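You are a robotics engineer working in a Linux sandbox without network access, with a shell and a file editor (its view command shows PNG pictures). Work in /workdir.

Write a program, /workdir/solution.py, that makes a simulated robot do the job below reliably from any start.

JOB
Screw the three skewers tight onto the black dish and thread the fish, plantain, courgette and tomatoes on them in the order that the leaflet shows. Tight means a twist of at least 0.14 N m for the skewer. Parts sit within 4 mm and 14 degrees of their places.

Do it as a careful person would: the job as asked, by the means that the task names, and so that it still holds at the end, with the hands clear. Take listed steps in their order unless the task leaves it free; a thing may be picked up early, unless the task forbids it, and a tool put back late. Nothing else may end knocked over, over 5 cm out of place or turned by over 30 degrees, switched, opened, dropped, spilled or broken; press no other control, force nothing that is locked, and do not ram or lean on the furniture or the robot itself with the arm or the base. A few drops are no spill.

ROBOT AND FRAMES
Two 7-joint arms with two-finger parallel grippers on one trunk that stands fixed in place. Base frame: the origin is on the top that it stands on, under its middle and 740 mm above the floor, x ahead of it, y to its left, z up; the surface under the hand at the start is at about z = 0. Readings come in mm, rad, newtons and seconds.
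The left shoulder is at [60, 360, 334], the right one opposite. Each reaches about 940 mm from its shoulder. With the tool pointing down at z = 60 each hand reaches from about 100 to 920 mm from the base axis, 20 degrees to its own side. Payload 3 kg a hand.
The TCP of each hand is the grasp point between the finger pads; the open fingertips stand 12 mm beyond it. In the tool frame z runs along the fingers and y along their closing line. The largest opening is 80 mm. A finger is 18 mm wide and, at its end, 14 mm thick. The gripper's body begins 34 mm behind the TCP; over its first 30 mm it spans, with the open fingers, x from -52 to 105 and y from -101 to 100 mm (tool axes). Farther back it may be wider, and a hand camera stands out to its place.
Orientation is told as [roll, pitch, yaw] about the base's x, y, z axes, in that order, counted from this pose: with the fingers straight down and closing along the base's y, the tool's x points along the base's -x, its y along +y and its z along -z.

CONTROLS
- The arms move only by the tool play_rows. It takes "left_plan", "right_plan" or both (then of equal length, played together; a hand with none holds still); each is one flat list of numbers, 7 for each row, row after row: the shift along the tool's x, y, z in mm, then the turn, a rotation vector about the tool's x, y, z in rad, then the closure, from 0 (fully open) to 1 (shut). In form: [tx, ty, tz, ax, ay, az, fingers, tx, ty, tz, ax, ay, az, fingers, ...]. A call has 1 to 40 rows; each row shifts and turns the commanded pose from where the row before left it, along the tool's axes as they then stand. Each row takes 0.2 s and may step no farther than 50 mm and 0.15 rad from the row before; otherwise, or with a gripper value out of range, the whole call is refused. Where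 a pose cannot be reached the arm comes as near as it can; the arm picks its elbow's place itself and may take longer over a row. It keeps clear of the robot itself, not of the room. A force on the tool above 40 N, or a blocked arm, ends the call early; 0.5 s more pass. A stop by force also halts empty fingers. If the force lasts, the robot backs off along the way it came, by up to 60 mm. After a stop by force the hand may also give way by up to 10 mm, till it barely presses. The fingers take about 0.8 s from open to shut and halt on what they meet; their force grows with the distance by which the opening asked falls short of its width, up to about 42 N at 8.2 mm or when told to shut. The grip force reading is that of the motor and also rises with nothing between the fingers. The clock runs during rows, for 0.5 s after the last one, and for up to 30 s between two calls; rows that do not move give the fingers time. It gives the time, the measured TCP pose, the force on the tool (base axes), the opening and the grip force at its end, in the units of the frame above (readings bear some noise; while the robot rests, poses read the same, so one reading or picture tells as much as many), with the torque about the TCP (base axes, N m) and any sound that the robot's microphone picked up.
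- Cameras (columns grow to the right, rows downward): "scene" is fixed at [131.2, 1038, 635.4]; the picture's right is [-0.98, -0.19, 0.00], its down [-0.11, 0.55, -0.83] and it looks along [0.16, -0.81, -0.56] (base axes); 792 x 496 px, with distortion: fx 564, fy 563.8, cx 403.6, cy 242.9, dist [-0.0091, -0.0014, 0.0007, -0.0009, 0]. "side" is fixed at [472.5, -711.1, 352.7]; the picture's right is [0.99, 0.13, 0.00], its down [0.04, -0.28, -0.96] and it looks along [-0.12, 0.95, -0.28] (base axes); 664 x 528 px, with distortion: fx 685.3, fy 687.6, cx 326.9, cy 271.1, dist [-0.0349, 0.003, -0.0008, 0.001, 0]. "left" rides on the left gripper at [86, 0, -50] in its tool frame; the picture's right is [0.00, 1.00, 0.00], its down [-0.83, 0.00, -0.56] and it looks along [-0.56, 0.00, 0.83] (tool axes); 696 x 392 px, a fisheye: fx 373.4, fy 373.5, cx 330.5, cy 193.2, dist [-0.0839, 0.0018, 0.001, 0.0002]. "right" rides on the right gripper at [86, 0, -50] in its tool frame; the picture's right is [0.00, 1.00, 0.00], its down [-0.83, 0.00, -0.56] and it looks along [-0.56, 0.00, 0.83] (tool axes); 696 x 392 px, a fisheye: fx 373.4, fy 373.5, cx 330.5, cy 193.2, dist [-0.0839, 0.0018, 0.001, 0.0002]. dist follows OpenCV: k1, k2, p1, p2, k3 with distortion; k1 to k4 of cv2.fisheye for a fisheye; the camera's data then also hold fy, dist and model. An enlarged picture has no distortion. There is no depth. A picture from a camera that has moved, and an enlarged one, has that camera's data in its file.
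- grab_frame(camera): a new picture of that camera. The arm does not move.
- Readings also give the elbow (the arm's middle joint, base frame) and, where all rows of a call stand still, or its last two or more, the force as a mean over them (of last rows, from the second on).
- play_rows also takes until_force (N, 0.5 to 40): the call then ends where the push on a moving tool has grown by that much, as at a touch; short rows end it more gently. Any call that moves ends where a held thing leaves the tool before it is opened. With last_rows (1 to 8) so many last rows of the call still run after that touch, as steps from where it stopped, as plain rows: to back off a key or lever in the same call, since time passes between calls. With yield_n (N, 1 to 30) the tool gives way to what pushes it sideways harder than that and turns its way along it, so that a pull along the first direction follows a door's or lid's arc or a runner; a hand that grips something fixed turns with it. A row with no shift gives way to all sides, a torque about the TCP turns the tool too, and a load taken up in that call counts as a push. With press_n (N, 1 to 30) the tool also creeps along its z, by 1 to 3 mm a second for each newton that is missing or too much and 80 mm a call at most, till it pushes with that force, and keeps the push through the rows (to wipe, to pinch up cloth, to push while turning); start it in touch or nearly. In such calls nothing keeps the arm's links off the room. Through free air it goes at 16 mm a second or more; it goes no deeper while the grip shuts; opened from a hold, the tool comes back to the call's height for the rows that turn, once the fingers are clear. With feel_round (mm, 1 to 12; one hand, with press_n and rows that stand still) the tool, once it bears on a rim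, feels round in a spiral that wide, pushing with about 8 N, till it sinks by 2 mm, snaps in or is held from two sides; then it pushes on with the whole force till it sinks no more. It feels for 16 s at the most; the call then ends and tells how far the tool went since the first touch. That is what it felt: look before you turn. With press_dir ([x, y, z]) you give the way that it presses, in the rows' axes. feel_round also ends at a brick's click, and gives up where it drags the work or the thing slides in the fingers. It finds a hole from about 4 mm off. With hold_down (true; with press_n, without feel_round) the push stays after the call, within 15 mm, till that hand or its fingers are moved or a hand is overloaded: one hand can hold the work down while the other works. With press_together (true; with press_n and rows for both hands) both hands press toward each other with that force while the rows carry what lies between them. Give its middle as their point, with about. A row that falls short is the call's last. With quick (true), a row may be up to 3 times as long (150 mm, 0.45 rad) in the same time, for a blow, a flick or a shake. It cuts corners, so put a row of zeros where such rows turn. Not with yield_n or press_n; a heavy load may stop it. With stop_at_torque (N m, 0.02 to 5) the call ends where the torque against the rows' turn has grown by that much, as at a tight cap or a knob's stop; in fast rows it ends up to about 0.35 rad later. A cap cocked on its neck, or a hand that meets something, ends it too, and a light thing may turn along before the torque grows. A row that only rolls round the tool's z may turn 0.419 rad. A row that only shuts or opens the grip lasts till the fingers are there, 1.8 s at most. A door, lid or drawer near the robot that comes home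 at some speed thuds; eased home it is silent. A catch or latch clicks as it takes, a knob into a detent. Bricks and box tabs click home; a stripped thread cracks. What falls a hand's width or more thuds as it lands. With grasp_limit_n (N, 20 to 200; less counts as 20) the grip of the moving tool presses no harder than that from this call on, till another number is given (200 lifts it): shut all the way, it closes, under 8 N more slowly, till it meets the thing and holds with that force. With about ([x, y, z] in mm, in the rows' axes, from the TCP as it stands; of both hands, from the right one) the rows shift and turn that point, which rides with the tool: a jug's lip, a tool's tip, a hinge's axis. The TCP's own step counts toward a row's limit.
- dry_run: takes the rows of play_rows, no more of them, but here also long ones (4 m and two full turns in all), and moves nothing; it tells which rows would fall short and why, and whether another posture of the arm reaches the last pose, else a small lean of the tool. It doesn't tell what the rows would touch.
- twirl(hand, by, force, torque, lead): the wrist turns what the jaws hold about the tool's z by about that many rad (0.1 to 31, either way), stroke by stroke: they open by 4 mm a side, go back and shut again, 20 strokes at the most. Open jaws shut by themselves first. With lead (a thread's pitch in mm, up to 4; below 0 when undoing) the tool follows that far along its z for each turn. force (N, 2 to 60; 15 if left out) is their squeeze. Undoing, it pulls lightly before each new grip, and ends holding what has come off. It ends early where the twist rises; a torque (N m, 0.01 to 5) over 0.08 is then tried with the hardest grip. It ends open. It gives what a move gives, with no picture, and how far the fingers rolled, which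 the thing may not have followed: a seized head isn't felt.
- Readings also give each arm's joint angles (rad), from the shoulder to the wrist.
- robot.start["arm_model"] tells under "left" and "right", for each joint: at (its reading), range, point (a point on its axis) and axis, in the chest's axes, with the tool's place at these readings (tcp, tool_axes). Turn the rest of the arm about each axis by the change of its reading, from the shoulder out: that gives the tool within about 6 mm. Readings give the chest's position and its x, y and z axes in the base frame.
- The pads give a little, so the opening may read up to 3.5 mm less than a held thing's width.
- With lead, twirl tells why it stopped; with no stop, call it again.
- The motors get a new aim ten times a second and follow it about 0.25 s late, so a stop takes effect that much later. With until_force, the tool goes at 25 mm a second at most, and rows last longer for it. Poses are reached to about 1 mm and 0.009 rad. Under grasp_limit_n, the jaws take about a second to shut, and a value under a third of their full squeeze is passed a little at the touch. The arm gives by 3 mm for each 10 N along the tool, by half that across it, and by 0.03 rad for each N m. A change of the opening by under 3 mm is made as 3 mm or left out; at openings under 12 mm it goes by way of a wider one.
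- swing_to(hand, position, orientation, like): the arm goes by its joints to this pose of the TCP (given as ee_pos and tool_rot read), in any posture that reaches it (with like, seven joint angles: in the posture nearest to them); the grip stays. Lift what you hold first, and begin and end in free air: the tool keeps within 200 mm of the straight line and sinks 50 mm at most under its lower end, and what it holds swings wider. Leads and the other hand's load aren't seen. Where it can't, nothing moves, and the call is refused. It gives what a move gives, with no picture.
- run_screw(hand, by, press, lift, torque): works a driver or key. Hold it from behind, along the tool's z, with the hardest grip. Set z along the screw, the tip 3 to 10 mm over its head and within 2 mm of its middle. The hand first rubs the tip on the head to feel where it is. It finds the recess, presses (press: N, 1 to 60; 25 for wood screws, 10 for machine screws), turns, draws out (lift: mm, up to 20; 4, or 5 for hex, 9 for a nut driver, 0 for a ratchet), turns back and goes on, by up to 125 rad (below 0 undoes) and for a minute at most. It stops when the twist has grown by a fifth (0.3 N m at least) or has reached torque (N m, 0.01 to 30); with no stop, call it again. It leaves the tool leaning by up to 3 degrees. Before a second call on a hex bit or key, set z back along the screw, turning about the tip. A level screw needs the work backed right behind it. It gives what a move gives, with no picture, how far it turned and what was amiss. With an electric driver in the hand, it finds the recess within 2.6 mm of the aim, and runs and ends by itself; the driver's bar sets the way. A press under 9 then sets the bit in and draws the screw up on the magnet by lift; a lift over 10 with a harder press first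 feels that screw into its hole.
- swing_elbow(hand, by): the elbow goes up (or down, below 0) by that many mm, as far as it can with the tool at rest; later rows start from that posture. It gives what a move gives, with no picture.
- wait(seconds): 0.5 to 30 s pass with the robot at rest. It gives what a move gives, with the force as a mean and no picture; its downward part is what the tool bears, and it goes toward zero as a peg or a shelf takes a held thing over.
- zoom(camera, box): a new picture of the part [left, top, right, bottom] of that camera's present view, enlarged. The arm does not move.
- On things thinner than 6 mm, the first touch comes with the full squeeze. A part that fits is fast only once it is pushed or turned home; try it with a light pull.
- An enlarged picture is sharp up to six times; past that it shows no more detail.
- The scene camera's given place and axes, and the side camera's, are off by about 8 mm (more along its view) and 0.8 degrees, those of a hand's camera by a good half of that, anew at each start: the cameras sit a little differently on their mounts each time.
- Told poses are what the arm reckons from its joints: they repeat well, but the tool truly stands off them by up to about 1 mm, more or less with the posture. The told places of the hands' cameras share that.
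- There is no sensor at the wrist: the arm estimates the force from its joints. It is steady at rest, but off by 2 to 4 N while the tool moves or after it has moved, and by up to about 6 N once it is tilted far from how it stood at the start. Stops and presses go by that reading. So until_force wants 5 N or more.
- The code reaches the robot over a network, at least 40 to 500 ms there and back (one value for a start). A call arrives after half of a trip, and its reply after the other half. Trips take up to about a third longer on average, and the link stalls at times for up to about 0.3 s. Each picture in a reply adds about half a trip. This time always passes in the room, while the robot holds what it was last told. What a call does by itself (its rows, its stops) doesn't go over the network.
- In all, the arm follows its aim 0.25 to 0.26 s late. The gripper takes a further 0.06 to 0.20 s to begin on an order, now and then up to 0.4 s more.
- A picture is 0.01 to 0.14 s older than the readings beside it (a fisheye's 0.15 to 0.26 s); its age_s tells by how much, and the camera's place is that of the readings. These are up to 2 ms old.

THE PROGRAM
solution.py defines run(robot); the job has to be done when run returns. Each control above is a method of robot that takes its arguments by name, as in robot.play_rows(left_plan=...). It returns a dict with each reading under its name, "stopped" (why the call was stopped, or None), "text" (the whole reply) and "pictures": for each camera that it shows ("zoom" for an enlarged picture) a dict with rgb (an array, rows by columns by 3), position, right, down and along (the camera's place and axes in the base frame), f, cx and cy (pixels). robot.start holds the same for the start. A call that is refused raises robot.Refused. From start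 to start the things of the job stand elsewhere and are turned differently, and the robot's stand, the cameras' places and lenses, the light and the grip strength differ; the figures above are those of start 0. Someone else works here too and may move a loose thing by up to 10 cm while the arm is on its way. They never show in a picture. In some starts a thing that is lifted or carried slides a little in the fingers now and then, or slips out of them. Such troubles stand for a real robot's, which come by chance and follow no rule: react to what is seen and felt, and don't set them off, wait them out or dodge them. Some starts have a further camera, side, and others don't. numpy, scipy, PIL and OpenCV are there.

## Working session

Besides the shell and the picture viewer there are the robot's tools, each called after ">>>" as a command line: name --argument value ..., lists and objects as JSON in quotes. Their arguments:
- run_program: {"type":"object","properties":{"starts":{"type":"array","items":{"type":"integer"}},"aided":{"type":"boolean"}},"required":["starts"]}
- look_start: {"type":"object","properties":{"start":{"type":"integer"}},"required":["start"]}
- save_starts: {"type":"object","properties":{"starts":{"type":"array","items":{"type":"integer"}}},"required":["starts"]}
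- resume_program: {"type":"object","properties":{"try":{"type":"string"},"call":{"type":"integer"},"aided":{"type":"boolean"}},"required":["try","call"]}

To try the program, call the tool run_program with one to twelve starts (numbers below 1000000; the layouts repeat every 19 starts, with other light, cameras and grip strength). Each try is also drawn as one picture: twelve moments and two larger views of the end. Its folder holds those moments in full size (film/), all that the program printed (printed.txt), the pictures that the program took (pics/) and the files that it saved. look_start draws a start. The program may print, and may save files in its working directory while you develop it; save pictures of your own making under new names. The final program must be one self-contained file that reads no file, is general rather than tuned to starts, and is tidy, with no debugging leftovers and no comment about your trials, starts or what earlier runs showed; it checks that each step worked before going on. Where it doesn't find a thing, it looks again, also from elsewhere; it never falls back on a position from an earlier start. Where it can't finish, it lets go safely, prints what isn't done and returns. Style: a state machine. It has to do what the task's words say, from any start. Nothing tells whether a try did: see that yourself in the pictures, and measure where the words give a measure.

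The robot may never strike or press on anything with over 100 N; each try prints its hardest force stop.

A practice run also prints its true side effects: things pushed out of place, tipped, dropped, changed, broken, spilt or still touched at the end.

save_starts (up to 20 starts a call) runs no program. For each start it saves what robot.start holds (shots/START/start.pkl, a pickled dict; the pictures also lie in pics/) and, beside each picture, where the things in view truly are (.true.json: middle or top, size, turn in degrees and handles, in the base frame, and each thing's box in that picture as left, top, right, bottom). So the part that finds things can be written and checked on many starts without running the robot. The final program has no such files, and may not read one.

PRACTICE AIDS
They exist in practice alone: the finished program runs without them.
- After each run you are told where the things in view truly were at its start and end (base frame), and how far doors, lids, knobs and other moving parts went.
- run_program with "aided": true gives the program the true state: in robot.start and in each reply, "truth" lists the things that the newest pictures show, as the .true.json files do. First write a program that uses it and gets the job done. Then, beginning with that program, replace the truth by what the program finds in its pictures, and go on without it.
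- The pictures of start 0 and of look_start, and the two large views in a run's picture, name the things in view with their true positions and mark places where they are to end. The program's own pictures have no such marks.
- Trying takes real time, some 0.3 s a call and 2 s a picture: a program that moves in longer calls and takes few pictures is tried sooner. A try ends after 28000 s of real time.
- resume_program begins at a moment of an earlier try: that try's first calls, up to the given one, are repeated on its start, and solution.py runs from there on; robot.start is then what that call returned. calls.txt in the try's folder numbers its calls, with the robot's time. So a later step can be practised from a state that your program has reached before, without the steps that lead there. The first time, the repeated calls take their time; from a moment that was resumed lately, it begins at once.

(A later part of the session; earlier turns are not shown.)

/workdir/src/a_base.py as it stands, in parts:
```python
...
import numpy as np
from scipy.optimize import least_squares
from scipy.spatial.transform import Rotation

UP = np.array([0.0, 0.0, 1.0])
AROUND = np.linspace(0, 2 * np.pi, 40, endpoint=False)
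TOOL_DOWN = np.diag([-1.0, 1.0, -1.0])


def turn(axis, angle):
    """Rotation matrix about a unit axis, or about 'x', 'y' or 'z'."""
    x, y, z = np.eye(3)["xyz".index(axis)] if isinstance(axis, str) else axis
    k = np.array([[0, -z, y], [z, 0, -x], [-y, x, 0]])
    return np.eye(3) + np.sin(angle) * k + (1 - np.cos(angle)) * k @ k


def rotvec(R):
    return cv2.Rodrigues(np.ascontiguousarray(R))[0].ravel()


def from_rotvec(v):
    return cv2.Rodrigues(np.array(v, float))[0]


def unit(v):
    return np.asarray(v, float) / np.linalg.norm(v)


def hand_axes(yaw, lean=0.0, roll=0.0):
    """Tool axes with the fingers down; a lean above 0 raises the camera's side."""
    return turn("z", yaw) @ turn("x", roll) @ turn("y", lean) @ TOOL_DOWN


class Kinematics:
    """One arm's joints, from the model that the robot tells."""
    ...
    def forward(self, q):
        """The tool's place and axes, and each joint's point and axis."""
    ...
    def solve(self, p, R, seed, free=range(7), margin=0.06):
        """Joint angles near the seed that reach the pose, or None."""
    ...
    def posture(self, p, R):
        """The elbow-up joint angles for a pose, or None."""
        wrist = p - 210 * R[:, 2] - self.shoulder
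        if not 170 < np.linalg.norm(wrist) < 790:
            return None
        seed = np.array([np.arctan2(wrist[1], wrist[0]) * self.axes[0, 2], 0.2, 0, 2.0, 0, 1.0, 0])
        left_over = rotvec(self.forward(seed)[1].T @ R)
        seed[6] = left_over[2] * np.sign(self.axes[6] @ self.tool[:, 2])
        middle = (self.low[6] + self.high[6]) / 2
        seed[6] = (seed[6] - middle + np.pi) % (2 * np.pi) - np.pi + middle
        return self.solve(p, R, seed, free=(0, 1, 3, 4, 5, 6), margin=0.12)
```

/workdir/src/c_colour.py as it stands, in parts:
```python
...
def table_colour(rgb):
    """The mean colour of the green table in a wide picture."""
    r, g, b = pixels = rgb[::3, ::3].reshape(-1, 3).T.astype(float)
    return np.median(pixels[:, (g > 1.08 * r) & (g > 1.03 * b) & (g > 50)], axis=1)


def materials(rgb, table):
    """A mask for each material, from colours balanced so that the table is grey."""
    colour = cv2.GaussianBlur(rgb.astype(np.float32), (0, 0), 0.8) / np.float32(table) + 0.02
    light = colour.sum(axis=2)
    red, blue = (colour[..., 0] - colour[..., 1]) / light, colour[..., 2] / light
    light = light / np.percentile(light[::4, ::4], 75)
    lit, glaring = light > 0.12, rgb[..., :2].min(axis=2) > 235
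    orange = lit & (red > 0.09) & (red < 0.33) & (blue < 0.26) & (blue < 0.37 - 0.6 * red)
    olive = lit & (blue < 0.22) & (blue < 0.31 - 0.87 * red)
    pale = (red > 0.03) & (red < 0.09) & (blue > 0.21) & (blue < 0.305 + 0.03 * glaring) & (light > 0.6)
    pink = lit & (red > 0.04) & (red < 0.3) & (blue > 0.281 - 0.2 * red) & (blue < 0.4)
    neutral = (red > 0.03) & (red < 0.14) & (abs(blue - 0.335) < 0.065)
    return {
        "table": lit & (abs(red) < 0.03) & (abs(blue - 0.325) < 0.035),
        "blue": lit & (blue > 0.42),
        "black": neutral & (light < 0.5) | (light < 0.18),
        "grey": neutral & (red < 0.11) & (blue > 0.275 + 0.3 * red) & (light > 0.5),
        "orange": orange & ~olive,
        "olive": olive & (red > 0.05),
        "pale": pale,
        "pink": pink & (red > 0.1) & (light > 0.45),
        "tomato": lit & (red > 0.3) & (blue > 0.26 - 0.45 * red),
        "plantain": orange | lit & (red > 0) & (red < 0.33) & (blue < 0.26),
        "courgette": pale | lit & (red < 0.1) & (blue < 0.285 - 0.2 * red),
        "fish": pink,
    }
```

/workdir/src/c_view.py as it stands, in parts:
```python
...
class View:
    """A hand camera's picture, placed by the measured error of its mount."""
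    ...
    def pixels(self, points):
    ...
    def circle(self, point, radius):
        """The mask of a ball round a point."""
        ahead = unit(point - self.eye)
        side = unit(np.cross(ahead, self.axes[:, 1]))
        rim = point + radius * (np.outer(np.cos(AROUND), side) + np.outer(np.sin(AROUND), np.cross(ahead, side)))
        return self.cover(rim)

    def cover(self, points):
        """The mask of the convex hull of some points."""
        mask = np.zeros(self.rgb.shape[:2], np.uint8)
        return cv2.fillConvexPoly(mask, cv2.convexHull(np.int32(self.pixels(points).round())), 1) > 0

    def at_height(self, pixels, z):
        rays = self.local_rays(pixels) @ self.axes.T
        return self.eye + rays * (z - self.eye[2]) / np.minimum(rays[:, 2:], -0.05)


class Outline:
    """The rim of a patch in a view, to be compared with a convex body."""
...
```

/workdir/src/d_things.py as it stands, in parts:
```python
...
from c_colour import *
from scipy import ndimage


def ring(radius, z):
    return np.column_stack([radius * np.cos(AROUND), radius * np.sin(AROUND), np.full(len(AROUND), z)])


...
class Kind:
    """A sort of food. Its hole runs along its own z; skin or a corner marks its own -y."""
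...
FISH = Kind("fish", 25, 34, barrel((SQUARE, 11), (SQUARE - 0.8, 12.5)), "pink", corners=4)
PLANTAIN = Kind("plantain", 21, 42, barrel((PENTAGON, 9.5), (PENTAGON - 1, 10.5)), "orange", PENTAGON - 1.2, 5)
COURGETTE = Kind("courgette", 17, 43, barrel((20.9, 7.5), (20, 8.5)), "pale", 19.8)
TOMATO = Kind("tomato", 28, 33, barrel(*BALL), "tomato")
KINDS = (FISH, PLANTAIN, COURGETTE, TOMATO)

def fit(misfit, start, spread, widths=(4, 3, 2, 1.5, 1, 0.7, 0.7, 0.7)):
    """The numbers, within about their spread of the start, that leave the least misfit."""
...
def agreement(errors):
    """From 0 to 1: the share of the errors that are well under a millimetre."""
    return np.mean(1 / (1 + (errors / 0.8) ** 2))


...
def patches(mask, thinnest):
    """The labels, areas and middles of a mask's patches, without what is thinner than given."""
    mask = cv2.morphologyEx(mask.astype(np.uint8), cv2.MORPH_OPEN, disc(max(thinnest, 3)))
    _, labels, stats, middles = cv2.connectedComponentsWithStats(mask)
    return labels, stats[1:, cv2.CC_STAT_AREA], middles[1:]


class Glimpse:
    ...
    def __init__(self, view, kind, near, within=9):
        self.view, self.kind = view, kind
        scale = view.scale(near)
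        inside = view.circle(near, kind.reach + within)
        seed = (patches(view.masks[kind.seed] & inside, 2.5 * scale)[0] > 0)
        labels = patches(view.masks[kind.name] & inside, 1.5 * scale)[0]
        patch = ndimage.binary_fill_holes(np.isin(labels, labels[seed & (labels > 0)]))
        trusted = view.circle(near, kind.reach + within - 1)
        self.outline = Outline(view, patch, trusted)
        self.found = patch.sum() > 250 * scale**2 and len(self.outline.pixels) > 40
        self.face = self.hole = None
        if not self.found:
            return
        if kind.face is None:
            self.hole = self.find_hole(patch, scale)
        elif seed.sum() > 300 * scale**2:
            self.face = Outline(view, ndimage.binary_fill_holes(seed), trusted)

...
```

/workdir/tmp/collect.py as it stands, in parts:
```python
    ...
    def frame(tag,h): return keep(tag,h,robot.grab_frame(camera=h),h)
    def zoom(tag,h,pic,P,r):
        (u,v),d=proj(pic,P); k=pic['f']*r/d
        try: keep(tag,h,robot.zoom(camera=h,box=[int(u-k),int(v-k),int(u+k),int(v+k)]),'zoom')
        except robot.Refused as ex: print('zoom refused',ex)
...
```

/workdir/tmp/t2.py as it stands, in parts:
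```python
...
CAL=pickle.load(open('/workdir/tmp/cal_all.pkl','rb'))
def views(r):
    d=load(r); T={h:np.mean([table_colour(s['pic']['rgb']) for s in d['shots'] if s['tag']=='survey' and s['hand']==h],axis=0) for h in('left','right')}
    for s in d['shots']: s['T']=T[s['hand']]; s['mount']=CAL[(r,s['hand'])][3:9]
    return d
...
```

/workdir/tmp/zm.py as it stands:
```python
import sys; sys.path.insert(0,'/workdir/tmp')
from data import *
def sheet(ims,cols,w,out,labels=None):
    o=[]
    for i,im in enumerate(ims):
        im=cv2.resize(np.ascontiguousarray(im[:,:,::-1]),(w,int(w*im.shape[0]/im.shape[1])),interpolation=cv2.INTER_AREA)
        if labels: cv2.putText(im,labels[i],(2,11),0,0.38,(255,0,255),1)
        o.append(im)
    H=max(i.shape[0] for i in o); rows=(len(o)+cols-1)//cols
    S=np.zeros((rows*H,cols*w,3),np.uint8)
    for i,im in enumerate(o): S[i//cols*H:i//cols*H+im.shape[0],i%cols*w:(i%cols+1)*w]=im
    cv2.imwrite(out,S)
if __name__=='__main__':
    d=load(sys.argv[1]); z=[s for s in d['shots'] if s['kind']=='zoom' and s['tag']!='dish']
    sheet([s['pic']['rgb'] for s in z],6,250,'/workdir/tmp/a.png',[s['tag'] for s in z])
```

```bash
cd /workdir
cat > tmp/t5.py <<'EOF'
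from t2 import views,glob,sheet,sys,CAL
from d_things import *
S=[];ims=[]
for r in sorted(glob.glob('runs/01[45]_*')):
    d=views(r)
    for s in d['shots']:
        if s['tag']=='dish' and s['kind']=='zoom' and s['pic']['along'][2]<-0.99:
            v=View(s['pic'],s['R'],s['mount'],s['T']); x=CAL[(r,s['hand'])]; o=[]
            g=cv2.GaussianBlur(v.rgb[...,1].astype(np.float32),(0,0),4)
            for k in(-1,0,1):
                P=np.array([x[0]+75*k*np.cos(x[2]),x[1]+75*k*np.sin(x[2]),29]); m=v.circle(P,7)
                w=np.clip(g*m-0.7*(g*m).max(),0,None); Q=v.at_height(ndimage.center_of_mass(w)[::-1],28.5)[0]
                o+=list((turn('z',-x[2])@(Q-[x[0],x[1],0]))[:2])
            S.append(o)
    # orthophoto
    G=np.stack([*np.mgrid[-100:900:2,-800:800:2],np.zeros((500,800))],-1).reshape(-1,3)
    V=[View(s['pic'],s['R'],s['mount'],s['T']) for s in d['shots'] if s['kind']!='zoom']
    tab=np.zeros(len(G))
    for v in V:
        u=v.pixels(G).round().astype(int); ok=(u>=0).all(1)&(u[:,0]<696)&(u[:,1]<392)&(np.linalg.norm(G-v.eye,axis=1)<750)
        tab[ok]+=v.masks['table'][u[ok,1],u[ok,0]]
    m=(tab.reshape(500,800)>=2); m=cv2.morphologyEx(m.astype(np.uint8),cv2.MORPH_OPEN,np.ones((7,7)))
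    xs,ys=np.nonzero(m); print(r[-2:],'x',xs.min()*2-100,np.percentile(xs,99.9)*2-100,'y',np.percentile(ys,[0.1,99.9])*2-800)
    im=np.dstack([m*200]*3).astype(np.uint8); im[::50,::4]=(255,0,0); im[::4,::50]=(255,0,0); ims.append(im)
print(np.median(S,0).round(2),np.std(S,0).round(2))
sheet(ims,3,530,'tmp/a.png')
EOF
python tmp/t5.py
```

```text
20 x -52 722.0 y [-638.  636.]
21 x -58 722.0 y [-736.  540.]
22 x -54 722.0 y [-736.  538.]
26 x -56 722.0 y [-800.  438.]
27 x -68 728.0 y [-750.  538.]
30 x -54 722.0 y [-640.  636.]
32 x -60 720.0 y [-442.  798.]
36 x -56 726.0 y [-800.  438.]
37 x -56 724.0 y [-544.  738.]
38 x -56 724.0 y [-442.  798.]
[-7.380e+01 -2.300e-01 -6.000e-02 -1.300e-01  7.319e+01 -1.500e-01] [0.62 0.33 0.42 0.33 0.59 0.46]
```

View /workdir/tmp/a.png

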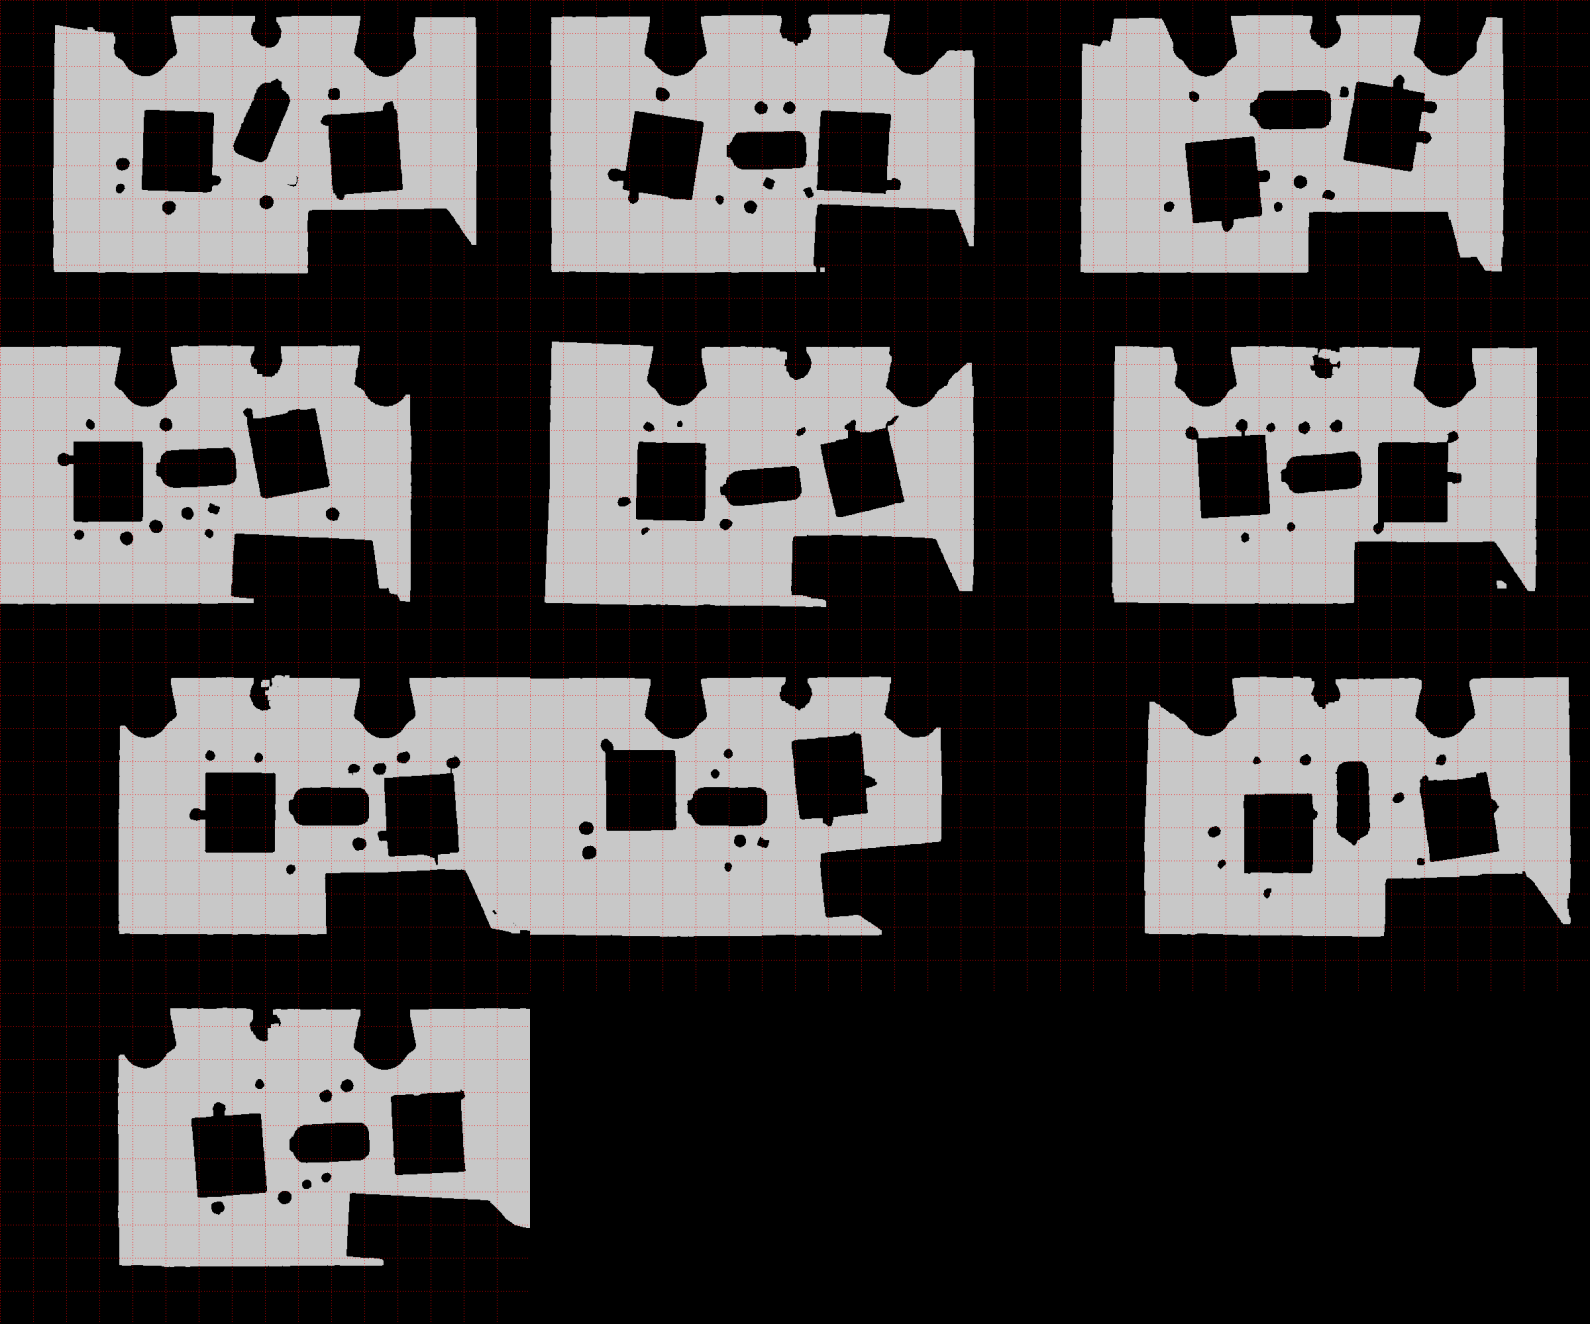

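```bash
cd /workdir
cat > src/e_arm.py <<'EOF'
from d_things import *

CAMERA = np.array([86.0, 0.0, -50.0])
CAMERA_SIGHT = unit([-0.56, 0.0, 0.83])
HAND_BOXES = [
    [(-21, -102, -46), (21, 102, -34)],  # palm
    [(-32, -103, -105), (32, 103, -44)],  # body
    [(-53, -45, -95), (-28, 45, -50)],  # box behind the body
    [(69, -14, -73), (106, 14, -34)],  # camera
    [(25, -6, -98), (75, 6, -60)],  # camera stalk
    [(-52, -52, -275), (52, 52, -105)],  # wrist
]
CORNERS = np.array(list(itertools.product((0, 1), repeat=3)))


class Trouble(Exception):
    """A step did not go as it should."""


def finger_boxes(opening):
    """The low and high corners of the fingers' parts, in the tool's frame."""
    inner = opening / 2
    one = np.array([[(-9.5, inner, -12), (9.5, inner + 14.5, 12)], [(-11, inner, -34), (11, inner + 27, -8)]])
    return np.r_[one, np.sort(one * [1, -1, 1], axis=1)]


def hand_boxes(opening):
    return np.r_[finger_boxes(opening), HAND_BOXES]


def corners(boxes):
    return boxes[:, :1] + CORNERS * (boxes[:, 1:] - boxes[:, :1])


class Arm:
    """One arm with its gripper and camera."""

    def __init__(self, robot, side):
        self.robot, self.side = robot, side
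        self.outward = 1 if side == "left" else -1
        self.joints = Kinematics(robot.start["arm_model"][side], np.array(robot.start["chest position"]))
        self.reading = robot.start
        self.aim = self.pose()
        self.closure = 0.0
        self.settled = False
        self.parked = False
        self.mount = np.zeros(6)
        self.swell = 0.0
        self.table = None

    def read(self, name):
        return np.array(self.reading[f"{self.side}_{name}"], float)

    def pose(self):
        return self.read("ee_pos"), Rotation.from_euler("xyz", self.read("tool_rot")).as_matrix() @ TOOL_DOWN

    def call(self, control, **arguments):
        """Runs a control of the robot, and tells why it was stopped, if it was."""
        self.reading = getattr(self.robot, control)(**arguments)
        self.settled = control == "wait"
        if self.reading["stopped"] or control == "twirl" or "press_n" in arguments:
            self.aim = self.pose()
        return self.reading["stopped"]

    def plan(self, rows):
        return {f"{self.side}_plan": [float(x) for row in rows for x in (*row, self.closure)]}

    def rows_to(self, p, R, step):
        start, axes = self.aim
        turning = rotvec(axes.T @ R)
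        count = min(40, int(max(np.linalg.norm(p - start) / step, np.linalg.norm(turning) * 4 / step)) + 1)
        stages = [axes @ from_rotvec(turning * i / count) for i in range(count)]
        return [np.r_[(p - start) @ stage, turning] / count for stage in stages]

    def can_move(self, p, R):
        return "every row is in reach" in self.robot.dry_run(**self.plan(self.rows_to(p, R, 40)))["text"]

    def feel(self, p, R, step=3, **options):
        """Goes straight toward a pose, and tells why it stopped short, if it did."""
        plan = self.plan(self.rows_to(p, R, step))
        self.aim = np.array(p, float), R
        return self.call("play_rows", **plan, **options)

    def move(self, p, R, step=35):
        stopped = self.feel(p, R, step)
        if stopped or np.linalg.norm(self.pose()[0] - p) > 6:
            self.aim = self.pose()
            raise Trouble(stopped or "the arm fell short of its aim")

    def rise(self, height, step=35):
        p, R = self.aim
        if p[2] < height - 1:
            self.move(np.r_[p[:2], height], R, step)

    def swing(self, p, R, posture):
        """Goes by the joints to a pose; False where the robot knows no way there."""
        orientation = Rotation.from_matrix(R @ TOOL_DOWN).as_euler("xyz")
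        try:
            stopped = self.call(
                "swing_to", hand=self.side, position=p.tolist(), orientation=orientation.tolist(), like=posture.tolist()
            )
        except self.robot.Refused:
            return False
        self.parked = False
        if stopped:
            raise Trouble(stopped)
        self.aim = p, R
        return True

    def open(self, opening):
        if abs(self.closure - (1 - opening / 80)) > 0.01:
            self.closure = 1 - opening / 80
            self.call("play_rows", **self.plan(np.zeros((1, 6))))

    def shut(self, force):
        """Grips, and gives the opening that is left."""
        self.closure = 1.0
        self.call("play_rows", **self.plan(np.zeros((3, 6))), grasp_limit_n=force)
        return float(self.read("opening"))

    def picture(self):
        if not self.settled:
            self.call("wait", seconds=0.5)
        picture = self.robot.grab_frame(camera=self.side)["pictures"][self.side]
        if self.table is None:
            self.table = table_colour(picture["rgb"])
        return self.view(picture)

    def enlarged(self, wide, point, radius):
        """A close view round a point that the present wide view shows."""
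        height, width = wide.rgb.shape[:2]
        middle = np.clip(wide.pixels(point)[0], 12, [width - 12, height - 12])
        half = max(radius * wide.scale(point), 20)
        extent = np.minimum(half, np.minimum(middle, [width, height] - middle))
        box = [int(x) for x in (*(middle - extent), *(middle + extent))]
        return self.view(self.robot.zoom(camera=self.side, box=box)["pictures"]["zoom"])

    def view(self, picture):
        p, R = self.pose()
        view = View(picture, R, self.mount, self.table)
        padded = finger_boxes(self.read("opening")) + [[-3], [3]]
        view.open = ~np.any([view.cover(p + box @ R.T) for box in corners(padded)], axis=0)
        return view
EOF
cat > src/f_scene.py <<'EOF'
from e_arm import *

WALL = 750.0
BOARD_TOP = 12.0
STUD_SPACING = 73.5
STUD_TOP = 29.0
NUT_HEIGHT = 18.5
NUT_TOP = 36.5
ROD_LENGTH = 126.5
CELL = 4
FLOOR = np.moveaxis(np.mgrid[20:740:CELL, -860:860:CELL], 0, -1).astype(float)


def rounded_box(length, width, radius, z):
    ways = np.linspace(0, 2 * np.pi, 28, endpoint=False) + np.pi / 28
    ways = np.column_stack([np.cos(ways), np.sin(ways)])
    flat = np.sign(ways) * (np.array([length, width]) / 2 - radius) + radius * ways / np.cos(np.pi / 28)
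    return np.c_[flat, np.full(28, z)]


def along(outline, spacing):
    """Points all along a closed outline."""
    sides = zip(outline, np.roll(outline, -1, axis=0))
    return np.vstack([np.linspace(a, b, int(np.linalg.norm(b - a) / spacing) + 1, endpoint=False) for a, b in sides])


def balls(points, radius):
    points = np.reshape(points, (-1, 3))
    return np.c_[points, np.full(len(points), radius)]


def column(x, y, top, radius):
    return balls([(x, y, z) for z in np.arange(0, top, radius / 2)], radius)


DISH_BODY = np.r_[rounded_box(235, 120, 30, 17), rounded_box(229, 117, 27, 0)]
DISH_TAB = np.r_[rounded_box(40, 49, 2, 16), rounded_box(40, 49, 2, 12)] + [121.5, 0, 0]
ROBOT_COLUMNS = np.r_[column(60, 360, 420, 80), column(60, -360, 420, 80), column(0, 0, 800, 50)]


class Thing:
    """A piece of food or a skewer. Its axes are None till it has been seen from near."""

    def __init__(self, kind, centre, axes=None):
        self.kind, self.centre, self.axes = kind, np.array(centre, float), axes
        self.failures = 0

    def balls(self):
        axes = np.eye(3) if self.axes is None else self.axes
        if self.kind is SKEWER:
            rod = np.outer(np.linspace(0, ROD_LENGTH - 2.5, 32), axes[:, 2])
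            return np.r_[balls(self.centre + rod, 2.5), balls(self.centre + ring(8, -4)[::4] @ axes.T, 5)]
        if self.axes is None:
            return balls(self.centre, self.kind.reach + 3)
        return np.r_[balls(self.centre + self.kind.body @ axes.T, 1), balls(self.centre, self.kind.height / 2)]


class Dish:
    """The dish's middle and the way that its tab points."""

    def __init__(self, x, y, yaw):
        self.numbers = np.array([x, y, yaw])
        self.axes = turn("z", yaw)

    def place(self, points):
        return np.array(points, float) @ self.axes.T + [*self.numbers[:2], 0]

    def stud(self, index, z):
        return self.place([(index - 1) * STUD_SPACING, 0, z])

    def outline(self, view, within):
        """The rim of the black patch, as far as it lies near where the dish's rim should."""
        grown, shrunk = (along(rounded_box(235 + 2 * d, 120 + 2 * d, 30, 12), 20) for d in (within, -within))
        band = view.cover(self.place(grown)) & ~view.cover(self.place(shrunk))
        labels, areas, _ = patches(view.masks["black"], 3)
        patch = np.isin(labels, 1 + np.flatnonzero(areas > 1000 * view.scale(self.stud(1, 0)) ** 2))
        return Outline(view, ndimage.binary_fill_holes(patch), band & view.open, 240)

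    def misfit(self, outline, swell):
        """The swell is how many pixels the patch looks larger all round than it is."""
        errors = np.minimum(outline.misfit(self.place(DISH_BODY)), outline.misfit(self.place(DISH_TAB)))
        return errors - swell / outline.view.scale(self.stud(1, 0))

    def balls(self):
        rim = np.r_[along(rounded_box(230, 115, 28, 15), 4), along(DISH_TAB[:28], 4) - [0, 0, 2]]
        bottom = [(x, y, 2) for x in range(-104, 105, 8) for y in range(-48, 49, 8)]
        return np.r_[balls(self.place(rim), 2.5), balls(self.place(bottom), 4)]

    def refitted(self, views, swell, within):
        """The dish as the views show it, and how well they agree on it."""
        outlines = [o for o in (self.outline(view, within) for view in views) if len(o.pixels) > 100]
        if not outlines:
            return self, 0.0

        def misfit(numbers):
            return np.concatenate([Dish(*numbers).misfit(outline, swell) for outline in outlines])

        numbers = fit(misfit, self.numbers, [8, 8, 0.08])
        return Dish(*numbers), agreement(misfit(numbers))


class Post:
    """One of the dish's studs with what stands on it."""

    def __init__(self, index, recipe):
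        self.index, self.recipe = index, recipe
        self.has_skewer = self.screwed = self.tight = False
        self.threaded = 0

    def level(self, count):
        """The height of the top of so many pieces."""
        return NUT_TOP + sum(kind.height for kind in self.recipe[:count])

    def balls(self, dish):
        parts = [balls(dish.stud(self.index, 0) + ring(9, 13)[::4], 5), balls(dish.stud(self.index, 25), 4)]
        if self.has_skewer:
            parts.append(Thing(SKEWER, dish.stud(self.index, NUT_TOP + 4 * (not self.screwed))).balls())
        for n, kind in enumerate(self.recipe[: self.threaded]):
            parts.append(Thing(kind, dish.stud(self.index, self.level(n) + kind.height / 2), dish.axes).balls())
        return np.vstack(parts)


def votes(views, names, z):
    """For each cell of the table, how many views show one of these materials at this height over it."""
    cells = np.c_[FLOOR.reshape(-1, 2), np.full(FLOOR.size // 2, z)]
    total = sum(view.sample(np.any([view.masks[n] for n in names], axis=0) & view.open, cells) * 1 for view in views)
    return total.reshape(FLOOR.shape[:2])


def largest(cells, thinnest):
    labels, areas, _ = patches(cells, thinnest / CELL)
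    return labels == 1 + areas.argmax() if len(areas) else labels > 0


def rectangle(cells):
    return cv2.minAreaRect(np.float32(FLOOR[cells]))


class Scene:
    """What is known of the table and the things on it."""

    def __init__(self, recipes):
        self.posts = [Post(index, recipe) for index, recipe in enumerate(recipes)]
        self.dish = None
        self.loose = []
        self.furniture = ROBOT_COLUMNS
        self.table = self.bare = self.wood = self.leaflet = np.zeros(FLOOR.shape[:2], bool)

    def map_table(self, views):
        """Finds the bare table, the boards and the leaflet."""
        self.bare = patches(votes(views, ["table"], 0) > 0, 5)[0] > 0
        others = votes(views, ["table", "black", "grey"], BOARD_TOP)
        boards = []
        for name in ("orange", "blue"):
            cells = ndimage.binary_fill_holes(votes(views, [name], BOARD_TOP) > others)
            cells = largest(cells & self.hull(largest(self.bare, 20)), 50)
            boards.append(self.hull(cells, box=True))
        self.wood = boards[0]
        self.table = self.hull(largest(self.bare, 20))
        covered = ~self.bare & ~np.any(boards, axis=0) & (votes(views, ["grey"], 0) > 0)
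        self.leaflet = self.hull(largest(covered & (FLOOR[..., 0] > 350), 60))
        ramp = np.minimum(np.cumsum(self.leaflet, axis=0) * CELL * 2 - CELL, 280)
        tops = np.where(self.leaflet, ramp, BOARD_TOP - 1)
        cells = self.leaflet | np.any(boards, axis=0)
        self.furniture = np.r_[ROBOT_COLUMNS, balls(np.c_[FLOOR[cells], tops[cells]], 1.5)]

    @staticmethod
    def hull(cells, box=False):
        """The cells within the convex hull of some cells, or within the smallest rectangle round them."""
        points = np.int32(np.argwhere(cells)[:, ::-1])
        filled = np.zeros(cells.shape, np.uint8)
        if len(points):
            outline = cv2.boxPoints(cv2.minAreaRect(points)).round() if box else cv2.convexHull(points)
            cv2.fillConvexPoly(filled, np.int32(outline), 1)
        return filled > 0

    @staticmethod
    def within(cells, point):
        i, j = np.round((point[:2] - FLOOR[0, 0]) / CELL).astype(int)
        return 0 <= i < cells.shape[0] and 0 <= j < cells.shape[1] and cells[i, j]

    def find_dish(self, views, swell=0.0):
        """The dish as the views show it anywhere on the table, or None."""
        black = votes(views, ["black"], 15) > votes(views, ["table", "blue"], 15)
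        cells = largest(ndimage.binary_fill_holes(black & self.table & ~self.leaflet), 30)
        if cells.sum() * CELL**2 < 15000:
            return None
        middle, (length, width), degrees = rectangle(cells)
        yaw = np.radians(degrees + 90 * (width > length))
        guesses = [Dish(*(middle - 9 * turn("z", a)[:2, 0]), a) for a in (yaw, yaw + np.pi)]
        if self.dish:
            guesses = [max(guesses, key=lambda guess: guess.axes[:, 0] @ self.dish.axes[:, 0])]
        return max((guess.refitted(views, swell, 28) for guess in guesses), key=lambda found: found[1])[0]

    def sightings(self, view, kind):
        """Where a wide view shows patches of the colour and size of a loose thing of this kind."""
        stacks = [self.dish.stud(p.index, z) for p in self.posts if p.threaded for z in range(45, 135, 15)]
        labels, areas, middles = patches(view.masks[kind.seed] & view.open, 3)
        places = []
        for label, (area, pixel) in enumerate(zip(areas, middles), 1):
            place = view.at_height(pixel, 30 if kind is SKEWER else 20)[0]
            sight, scale = unit(place - view.eye), view.scale(place)
            if not (sight[2] < -0.6 and kind.reach**2 * 0.35 < area / scale**2 < kind.reach**2 * 4.5):
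                continue
            spread = np.linalg.norm(np.argwhere(labels == label)[:, ::-1] - pixel, axis=1).max() / scale
            allowed = self.wood if kind is SKEWER else self.table & ~self.leaflet
            threaded = any(np.linalg.norm(np.cross(point - view.eye, sight)) < 24 for point in stacks)
            if spread < kind.reach + 12 and self.within(allowed, place) and not threaded:
                places.append(place)
        return places

    def find_things(self, views):
        """Lists the loose things anew: of each kind as many as are still wanted, the most often seen."""
        self.loose = []
        for kind in (SKEWER, *KINDS):
            seen = [(place, view.eye) for view in views for place in self.sightings(view, kind)]
            seen.sort(key=lambda pair: unit(pair[0] - pair[1])[2])
            groups = []
            for place, eye in seen:
                group = next((g for g in groups if np.linalg.norm(g[0] - place) < 25), None)
                groups.append([place]) if group is None else group.append(place)
            groups.sort(key=len, reverse=True)
            self.loose += [Thing(kind, group[0]) for group in groups[: self.wanted(kind)]]

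    def wanted(self, kind):
        if kind is SKEWER:
            return sum(not post.has_skewer for post in self.posts)
        return sum(post.recipe[post.threaded :].count(kind) for post in self.posts)

    def follow(self, view):
        """Notes where a wide view shows that things have been moved; gives those that it shows."""
        shown = []
        for kind in (SKEWER, *KINDS):
            things = [thing for thing in self.loose if thing.kind is kind]
            places = self.sightings(view, kind) if things else []
            pairs = sorted(
                (np.linalg.norm((thing.centre - place)[:2]), i, j)
                for (i, thing), (j, place) in itertools.product(enumerate(things), enumerate(places))
            )
            taken = []
            for distance, i, j in pairs:
                thing = things[i]
                if thing in shown or j in taken or distance > 140:
                    continue
                if distance > 15:
                    if not view.sample(view.open, thing.centre)[0]:
                        continue
                    thing.centre, thing.axes = places[j], None
                shown.append(thing)
                taken.append(j)
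        return shown

    def obstacles(self, without=None):
        """Everything that a hand must keep off, as balls."""
        parts = [self.furniture] + [thing.balls() for thing in self.loose if thing is not without]
        if self.dish:
            parts += [self.dish.balls()] + [post.balls(self.dish) for post in self.posts if post is not without]
        return np.vstack(parts)
EOF
cat > src/g_plan.py <<'EOF'
from f_scene import *

CRUISE = 235.0
LEANS = np.radians([0, 15, 30, 45, 55, -15, -30, -45, -60, -75, 65, 75, 90])
YAWS = np.arange(24) * np.pi / 12


def gap(obstacles, p, R, boxes):
    """How far the boxes of a hand at this pose keep from the table, the wall and the obstacles."""
    ends = corners(boxes).reshape(-1, 3)
    placed = ends @ R.T + p
    local = (obstacles[:, :3] - p) @ R
    slack = obstacles[:, 3:] + 25
    near = ((local > ends.min(axis=0) - slack) & (local < ends.max(axis=0) + slack)).all(axis=1)
    outside = np.maximum(np.maximum(boxes[:, 0] - local[near, None], local[near, None] - boxes[:, 1]), 0)
    distances = np.linalg.norm(outside, axis=2) - obstacles[near, 3:]
    # The table's height is known well, so the fingers may go nearer to it than to anything else.
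    return min(distances.min(initial=25), 2 * placed[:, 2].min(), WALL + 25 - placed[:, 0].max())


def arm_gap(arm, obstacles, posture):
    """How far the forearm and the wrist keep from the wall and the obstacles."""
    points = arm.joints.forward(posture)[2]
    links = np.linspace(points[3], points[4], 4)[1:]
    others = obstacles[len(ROBOT_COLUMNS) :]
    nearest = np.linalg.norm(links[:, None] - others[:, :3], axis=2).min(initial=200)
    return min(nearest, WALL + 25 - links[:, 0].max()) - 75


def around(obstacles, point, radius):
    """The robot's columns and the other obstacles near a point of the table."""
    near = np.linalg.norm(obstacles[:, :2] - point[:2], axis=1) < radius
    near[: len(ROBOT_COLUMNS)] = True
    return obstacles[near]


class Descent:
    """A hand's way down: from the top straight down to where it is ready, and on to its end."""

    def __init__(self, arm, p, R, opening, back=45 * UP, height=CRUISE):
        self.arm, self.p, self.R, self.opening = arm, p, R, opening
        self.ready = p + back
        self.top = np.r_[self.ready[:2], max(height, self.ready[2])]
        self.posture = None

    def gap(self, obstacles):
        return gap(obstacles, self.p, self.R, hand_boxes(self.opening))

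    def possible(self, obstacles, least=2.5):
        """Whether the whole way is within reach and free."""
        joints, boxes = self.arm.joints, hand_boxes(self.opening)
        self.posture = posture = joints.posture(self.top, self.R)
        for p in np.linspace(self.top, self.p, 4):
            posture = None if posture is None else joints.solve(p, self.R, posture, free=ELBOW_UP, margin=0.1)
            if posture is None or arm_gap(self.arm, obstacles, posture) < 5:
                return False
        way = np.r_[np.linspace(self.p, self.ready, 6), np.linspace(self.ready, self.top, 12)[1:]]
        return all(gap(obstacles, p, self.R, boxes) >= least for p in way)

    def cost(self, obstacles):
        """Low for an upright hand with room round it, a relaxed wrist and a middling reach."""
        room = self.gap(obstacles)
        out = self.p - 210 * self.R[:, 2] - self.arm.joints.shoulder
        twist = np.arccos(np.clip(-unit(out[:2]) @ unit(self.R[:2, 0] + 1e-6), -1, 1))
        cramped = max(0, 14 - min(room + 10 * (self.p[2] < 40 and room > 2.5), 14))
        lean = np.arccos(np.clip(-self.R[2, 2], -1, 1))
        return (room < 2.5) * 100 + 0.3 * cramped + 1.5 * lean + 0.1 * twist + abs(np.linalg.norm(out) - 450) / 400


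def route(arm, obstacles, goal, boxes):
    """The postures on a free way to the goal, drawn in where the arm would sweep too wide; or None."""
    start = arm.read("joint angles")
    drawn_in = [np.r_[a, DRAWN_IN, b] for a, b in np.linspace(start, goal, 3)[:, [0, 6]]]
    for stops in ([goal], [drawn_in[1], goal], [drawn_in[0], goal], [drawn_in[2], goal], [*drawn_in[::2], goal]):
        way = np.vstack([np.linspace(a, b, 9)[1:] for a, b in zip([start, *stops], stops)])[:-1]
        if all(gap(obstacles, *arm.joints.forward(q)[:2], boxes) > 15 and arm_gap(arm, obstacles, q) > 5 for q in way):
            return stops
    return None


def viewpoint(target, R, shift=0.0):
    """The TCP's place from which the camera looks at the target, or by the shift beside it."""
    sight = R @ CAMERA_SIGHT
    p = target - R @ CAMERA + shift * R[:, 1]
    return p + sight * (CRUISE - p[2]) / sight[2]


def look_poses(arm, obstacles, target, earlier, wish=None):
    """Poses for a look at the target, from the best down; each differs from the earlier sights."""
    here, options = arm.aim, []
    for yaw, lean in itertools.product(YAWS[::2], np.radians([34, 17, 0, 50, 62])):
        R = hand_axes(yaw, lean)
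        p, sight = viewpoint(target, R), R @ CAMERA_SIGHT
        apart = min([np.arccos(min(1, sight @ other)) for other in earlier], default=1)
        offsets = obstacles[:, :3] - target
        in_line = (offsets @ -sight > 40) & (np.linalg.norm(np.cross(offsets, sight), axis=1) < obstacles[:, 3] + 22)
        cost = np.linalg.norm(p - here[0]) / 400 + np.linalg.norm(rotvec(here[1].T @ R)) / 3
        cost += 2 * in_line.any() + 5 * max(0, 0.55 - apart) + (0 if earlier else 8 * (1 + sight[2]))
        cost += 0 if wish is None else 4 * (sight @ wish)
        options.append((cost, p, R))
    for _, p, R in sorted(options, key=lambda option: option[0]):
        yield p, R


def food_grasps(arm, thing):
    """Ways to take a piece across its hole."""
    kind = thing.kind
    lifts = (0, 2) if kind is TOMATO else (3, 6, 9)
    spins = YAWS[::6] if kind is FISH else YAWS
    for axes in (thing.axes, thing.axes @ turn("y", np.pi)):
        for spin, lean in itertools.product(spins, LEANS):
            R = axes @ hand_axes(spin, lean)
            if axes[2, 2] > -0.5 and R[2, 2] < -0.55 and R[2, 0] > -0.3:
                up = unit(UP - R[2, 1] * R[:, 1])
                for lift in lifts:
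                    yield Descent(arm, thing.centre + lift * up, R, kind.width + 14, -45 * R[:, 2]), axes


def skewer_grasps(arm, thing):
    """Ways to take a standing skewer near its tip."""
    for spin, lean in itertools.product(YAWS, LEANS[:5]):
        R = thing.axes @ hand_axes(spin, lean)
        yield Descent(arm, thing.centre + (ROD_LENGTH - 24) * thing.axes[:, 2], R, 26), thing.axes


def in_hand(thing, axes, p, R):
    """A thing as the tool's frame has it."""
    return Thing(thing.kind, (thing.centre - p) @ R, R.T @ axes)


def carrying(arm, held, centre, axes, **options):
    """The descent that brings what the hand holds to this pose."""
    R = axes @ held.axes.T
    return Descent(arm, centre - R @ held.centre, R, held.kind.width + 14, **options)


def deliveries(arm, held, dish, post):
    """The descents that bring what the hand holds onto a stud or a skewer, turned as the leaflet shows."""
    kind = held.kind
    lean = np.arctan2(held.axes[0, 2], -held.axes[2, 2])
    if not -0.3 < lean < 1.0:
        return []
    spins = {FISH: [0], PLANTAIN: np.arange(5) * 0.4 * np.pi}.get(kind, YAWS)
    poses = [dish.axes @ turn("z", spin) for spin in spins]
    if kind is SKEWER:
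        return [carrying(arm, held, dish.stud(post.index, NUT_TOP), axes, back=30 * UP, height=330) for axes in poses]
    tip = dish.stud(post.index, NUT_TOP + ROD_LENGTH)
    over_tcp = -held.centre @ held.axes[:, 2]
    depth = 29 + over_tcp
    back = (depth + kind.height / 2 + 12) * UP
    return [carrying(arm, held, tip - depth * UP, axes, back=back) for axes in poses]


def free_spots(scene, obstacles):
    """Places on the bare table with room for a hand, the roomiest and most central first."""
    taken = ~scene.bare
    for i, j in np.round((obstacles[:, :2] - FLOOR[0, 0]) / CELL).astype(int):
        if 0 <= i < taken.shape[0] and 0 <= j < taken.shape[1]:
            taken[i, j] = True
    room = ndimage.distance_transform_edt(~taken) * CELL
    worth = np.minimum(room, 70) - np.linalg.norm((FLOOR - [380, 0]) * [1.5, 1], axis=2) / 12
    worth[room < 36] = -np.inf
    spots = []
    while len(spots) < 8 and np.isfinite(worth.max()):
        spots.append(FLOOR[np.unravel_index(worth.argmax(), worth.shape)])
        worth[np.linalg.norm(FLOOR - spots[-1], axis=2) < 90] = -np.inf
    return spots


def set_downs(arm, held, spot):
    """The descents that stand the held piece on a spot, upright or so nearly that it will fall upright."""
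    tilts = [0, 0.2, -0.2] if held.kind is TOMATO else [0, 0.25, -0.25, 0.5, -0.5]
    for yaw, tilt in itertools.product(YAWS[::2], tilts):
        axes = turn("z", yaw) @ held.axes.T @ turn("y", tilt) @ held.axes
        lowest = (held.kind.body @ axes.T)[:, 2].min()
        descent = carrying(arm, held, np.r_[spot, 0.5 - lowest], axes)
        yield descent, axes


def nut_grasps(arm, dish, post):
    """Ways to take the nut with the hand leaning so that the rod passes beside palm and camera."""
    for yaw, roll in itertools.product(YAWS, np.radians([7, -7])):
        R = hand_axes(dish.numbers[2] + yaw, np.radians(40), roll)
        yield Descent(arm, dish.stud(post.index, NUT_TOP + 0.5), R, 40, 25 * UP)
EOF
python - <<'EOF'
s=open('/workdir/src/a_base.py').read()
s=s.replace("TOOL_DOWN = np.diag([-1.0, 1.0, -1.0])","TOOL_DOWN = np.diag([-1.0, 1.0, -1.0])\nELBOW_UP = (0, 1, 3, 4, 5, 6)  # the joints that move; the third stays at 0\nDRAWN_IN = (-0.45, 0, 2.35, 0, 1.24)  # joints 2 to 6 with the hand high and near the shoulder")
s=s.replace("free=(0, 1, 3, 4, 5, 6)","free=ELBOW_UP").replace("from scipy.optimize import least_squares\n","from scipy import ndimage\n")
open('/workdir/src/a_base.py','w').write(s)
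s=open('/workdir/src/d_things.py').read()
s=s.replace("from scipy import ndimage\n","")
s=s.replace('KINDS = (FISH','SKEWER = Kind("skewer", 0, 5, ring(11.5, 0), "grey")  # seen by the top of its nut\nKINDS = (FISH')
s=s.replace("        if kind.face is None:\n","        if kind in (FISH, TOMATO):\n").replace("        elif seed.sum() >","        elif kind.face is not None and seed.sum() >")
open('/workdir/src/d_things.py','w').write(s)
s=open('/workdir/src/c_colour.py').read()
s=s.replace('        "fish": pink,\n','        "fish": pink,\n        "skewer": neutral & (red < 0.11) & (blue > 0.275 + 0.3 * red) & (light > 0.5),\n')
open('/workdir/src/c_colour.py','w').write(s)
s=open('/workdir/src/c_view.py').read()
s=s.replace('''    def at_height(''','''    def sample(self, mask, points):
        """The mask's values where the points show; False for those out of the picture or seen too flatly."""
        points = np.reshape(points, (-1, 3))
        u, v = self.pixels(points).round().astype(int).T
        offsets = points - self.eye
        steep = offsets[:, 2] < -0.55 * np.linalg.norm(offsets, axis=1)
        shown = steep & (u >= 0) & (v >= 0) & (u < mask.shape[1]) & (v < mask.shape[0])
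        return shown & mask[v * shown, u * shown]

    def at_height(''')
open('/workdir/src/c_view.py','w').write(s)
EOF
cat > tmp/t6.py <<'EOF'
from t2 import views,glob,sheet,sys,CAL
from g_plan import *
import time
R3=((PLANTAIN,FISH,COURGETTE,TOMATO),)*3
N={'fish':FISH,'plan':PLANTAIN,'cour':COURGETTE,'cher':TOMATO,'skew':SKEWER}
def mk(s):
    v=View(s['pic'],s['R'],s['mount'],s['T']); padded=finger_boxes(80)+[[-3],[3]]
    v.open=~np.any([v.cover(s['p']+b@s['R'].T) for b in corners(padded)],axis=0); return v
ims=[]
for r in sorted(glob.glob('runs/01[45]_*')):
    d=views(r); V=[mk(s) for s in d['shots'] if s['tag']=='survey']
    t0=time.time(); sc=Scene(R3); sc.map_table(V); sc.dish=sc.find_dish(V); sc.find_things(V)
    T=[t for t in d['truth'] if t['size'][0]<60]; e=[]
    for t in T:
        c=[np.linalg.norm(k.centre[:2]-t['centre'][:2]) for k in sc.loose if k.kind is N[t['name'][:4]]]
        e.append(min(c,default=999))
        if e[-1]>12: print('   miss',t['name'],t['centre'],round(e[-1]))
    print(r[-2:],'dish',(sc.dish.numbers-CAL[(r,'left')][:3]).round(2),len(sc.loose),'err',np.round(np.median(e),1),'t %.1f'%(time.time()-t0),len(sc.obstacles()))
    im=np.zeros(FLOOR.shape[:2]+(3,),np.uint8); im[sc.table]=60; im[sc.bare]=(0,110,0); im[sc.wood]=(200,120,0); im[sc.leaflet]=255
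    for b in sc.obstacles():
        i,j=np.round((b[:2]-FLOOR[0,0])/CELL).astype(int)
        if 0<=i<im.shape[0] and not sc.wood[i,j] and not sc.leaflet[i,j]: im[i,j]=(0,80,255)
    for k in sc.loose: cv2.circle(im,tuple(int(a) for a in ((k.centre[:2]-FLOOR[0,0])/CELL)[::-1]),4,(255,0,0),1)
    for k in free_spots(sc,sc.obstacles()): cv2.circle(im,tuple(int(a) for a in ((k-FLOOR[0,0])/CELL)[::-1]),2,(255,255,0),-1)
    ims.append(im)
ims[-1]=cv2.resize(np.where(V[0].open[...,None],V[0].rgb,V[0].rgb//3+np.uint8([120,0,120])),(430,180))
sheet(ims,3,540,'tmp/a.png')
EOF
export OMP_NUM_THREADS=1; python tmp/t6.py
```

```text
20 dish [-1.02 -0.41 -0.  ] 15 err 1.8 t 0.3 12252
21 dish [-0.33 -0.28  6.27] 15 err 2.1 t 0.3 11749
22 dish [0.33 0.52 6.28] 15 err 2.6 t 0.3 11913
26 dish [-0.52 -0.5   6.29] 15 err 2.2 t 0.4 12558
   miss fish chunk [166.0, 286.0, 13.0] 194
27 dish [-0.95 -1.75  6.27] 15 err 3.3 t 0.3 11716
30 dish [-0.39 -1.19  6.29] 15 err 2.7 t 0.4 12420
32 dish [ 0.72 -1.15  6.29] 15 err 2.1 t 0.4 11434
36 dish [-0.44 -0.01  6.3 ] 15 err 3.0 t 0.4 20299
37 dish [ 1.68 -0.85  6.28] 15 err 2.9 t 0.3 10663
38 dish [-0.51 -1.36  6.28] 15 err 2.2 t 0.3 11345
```

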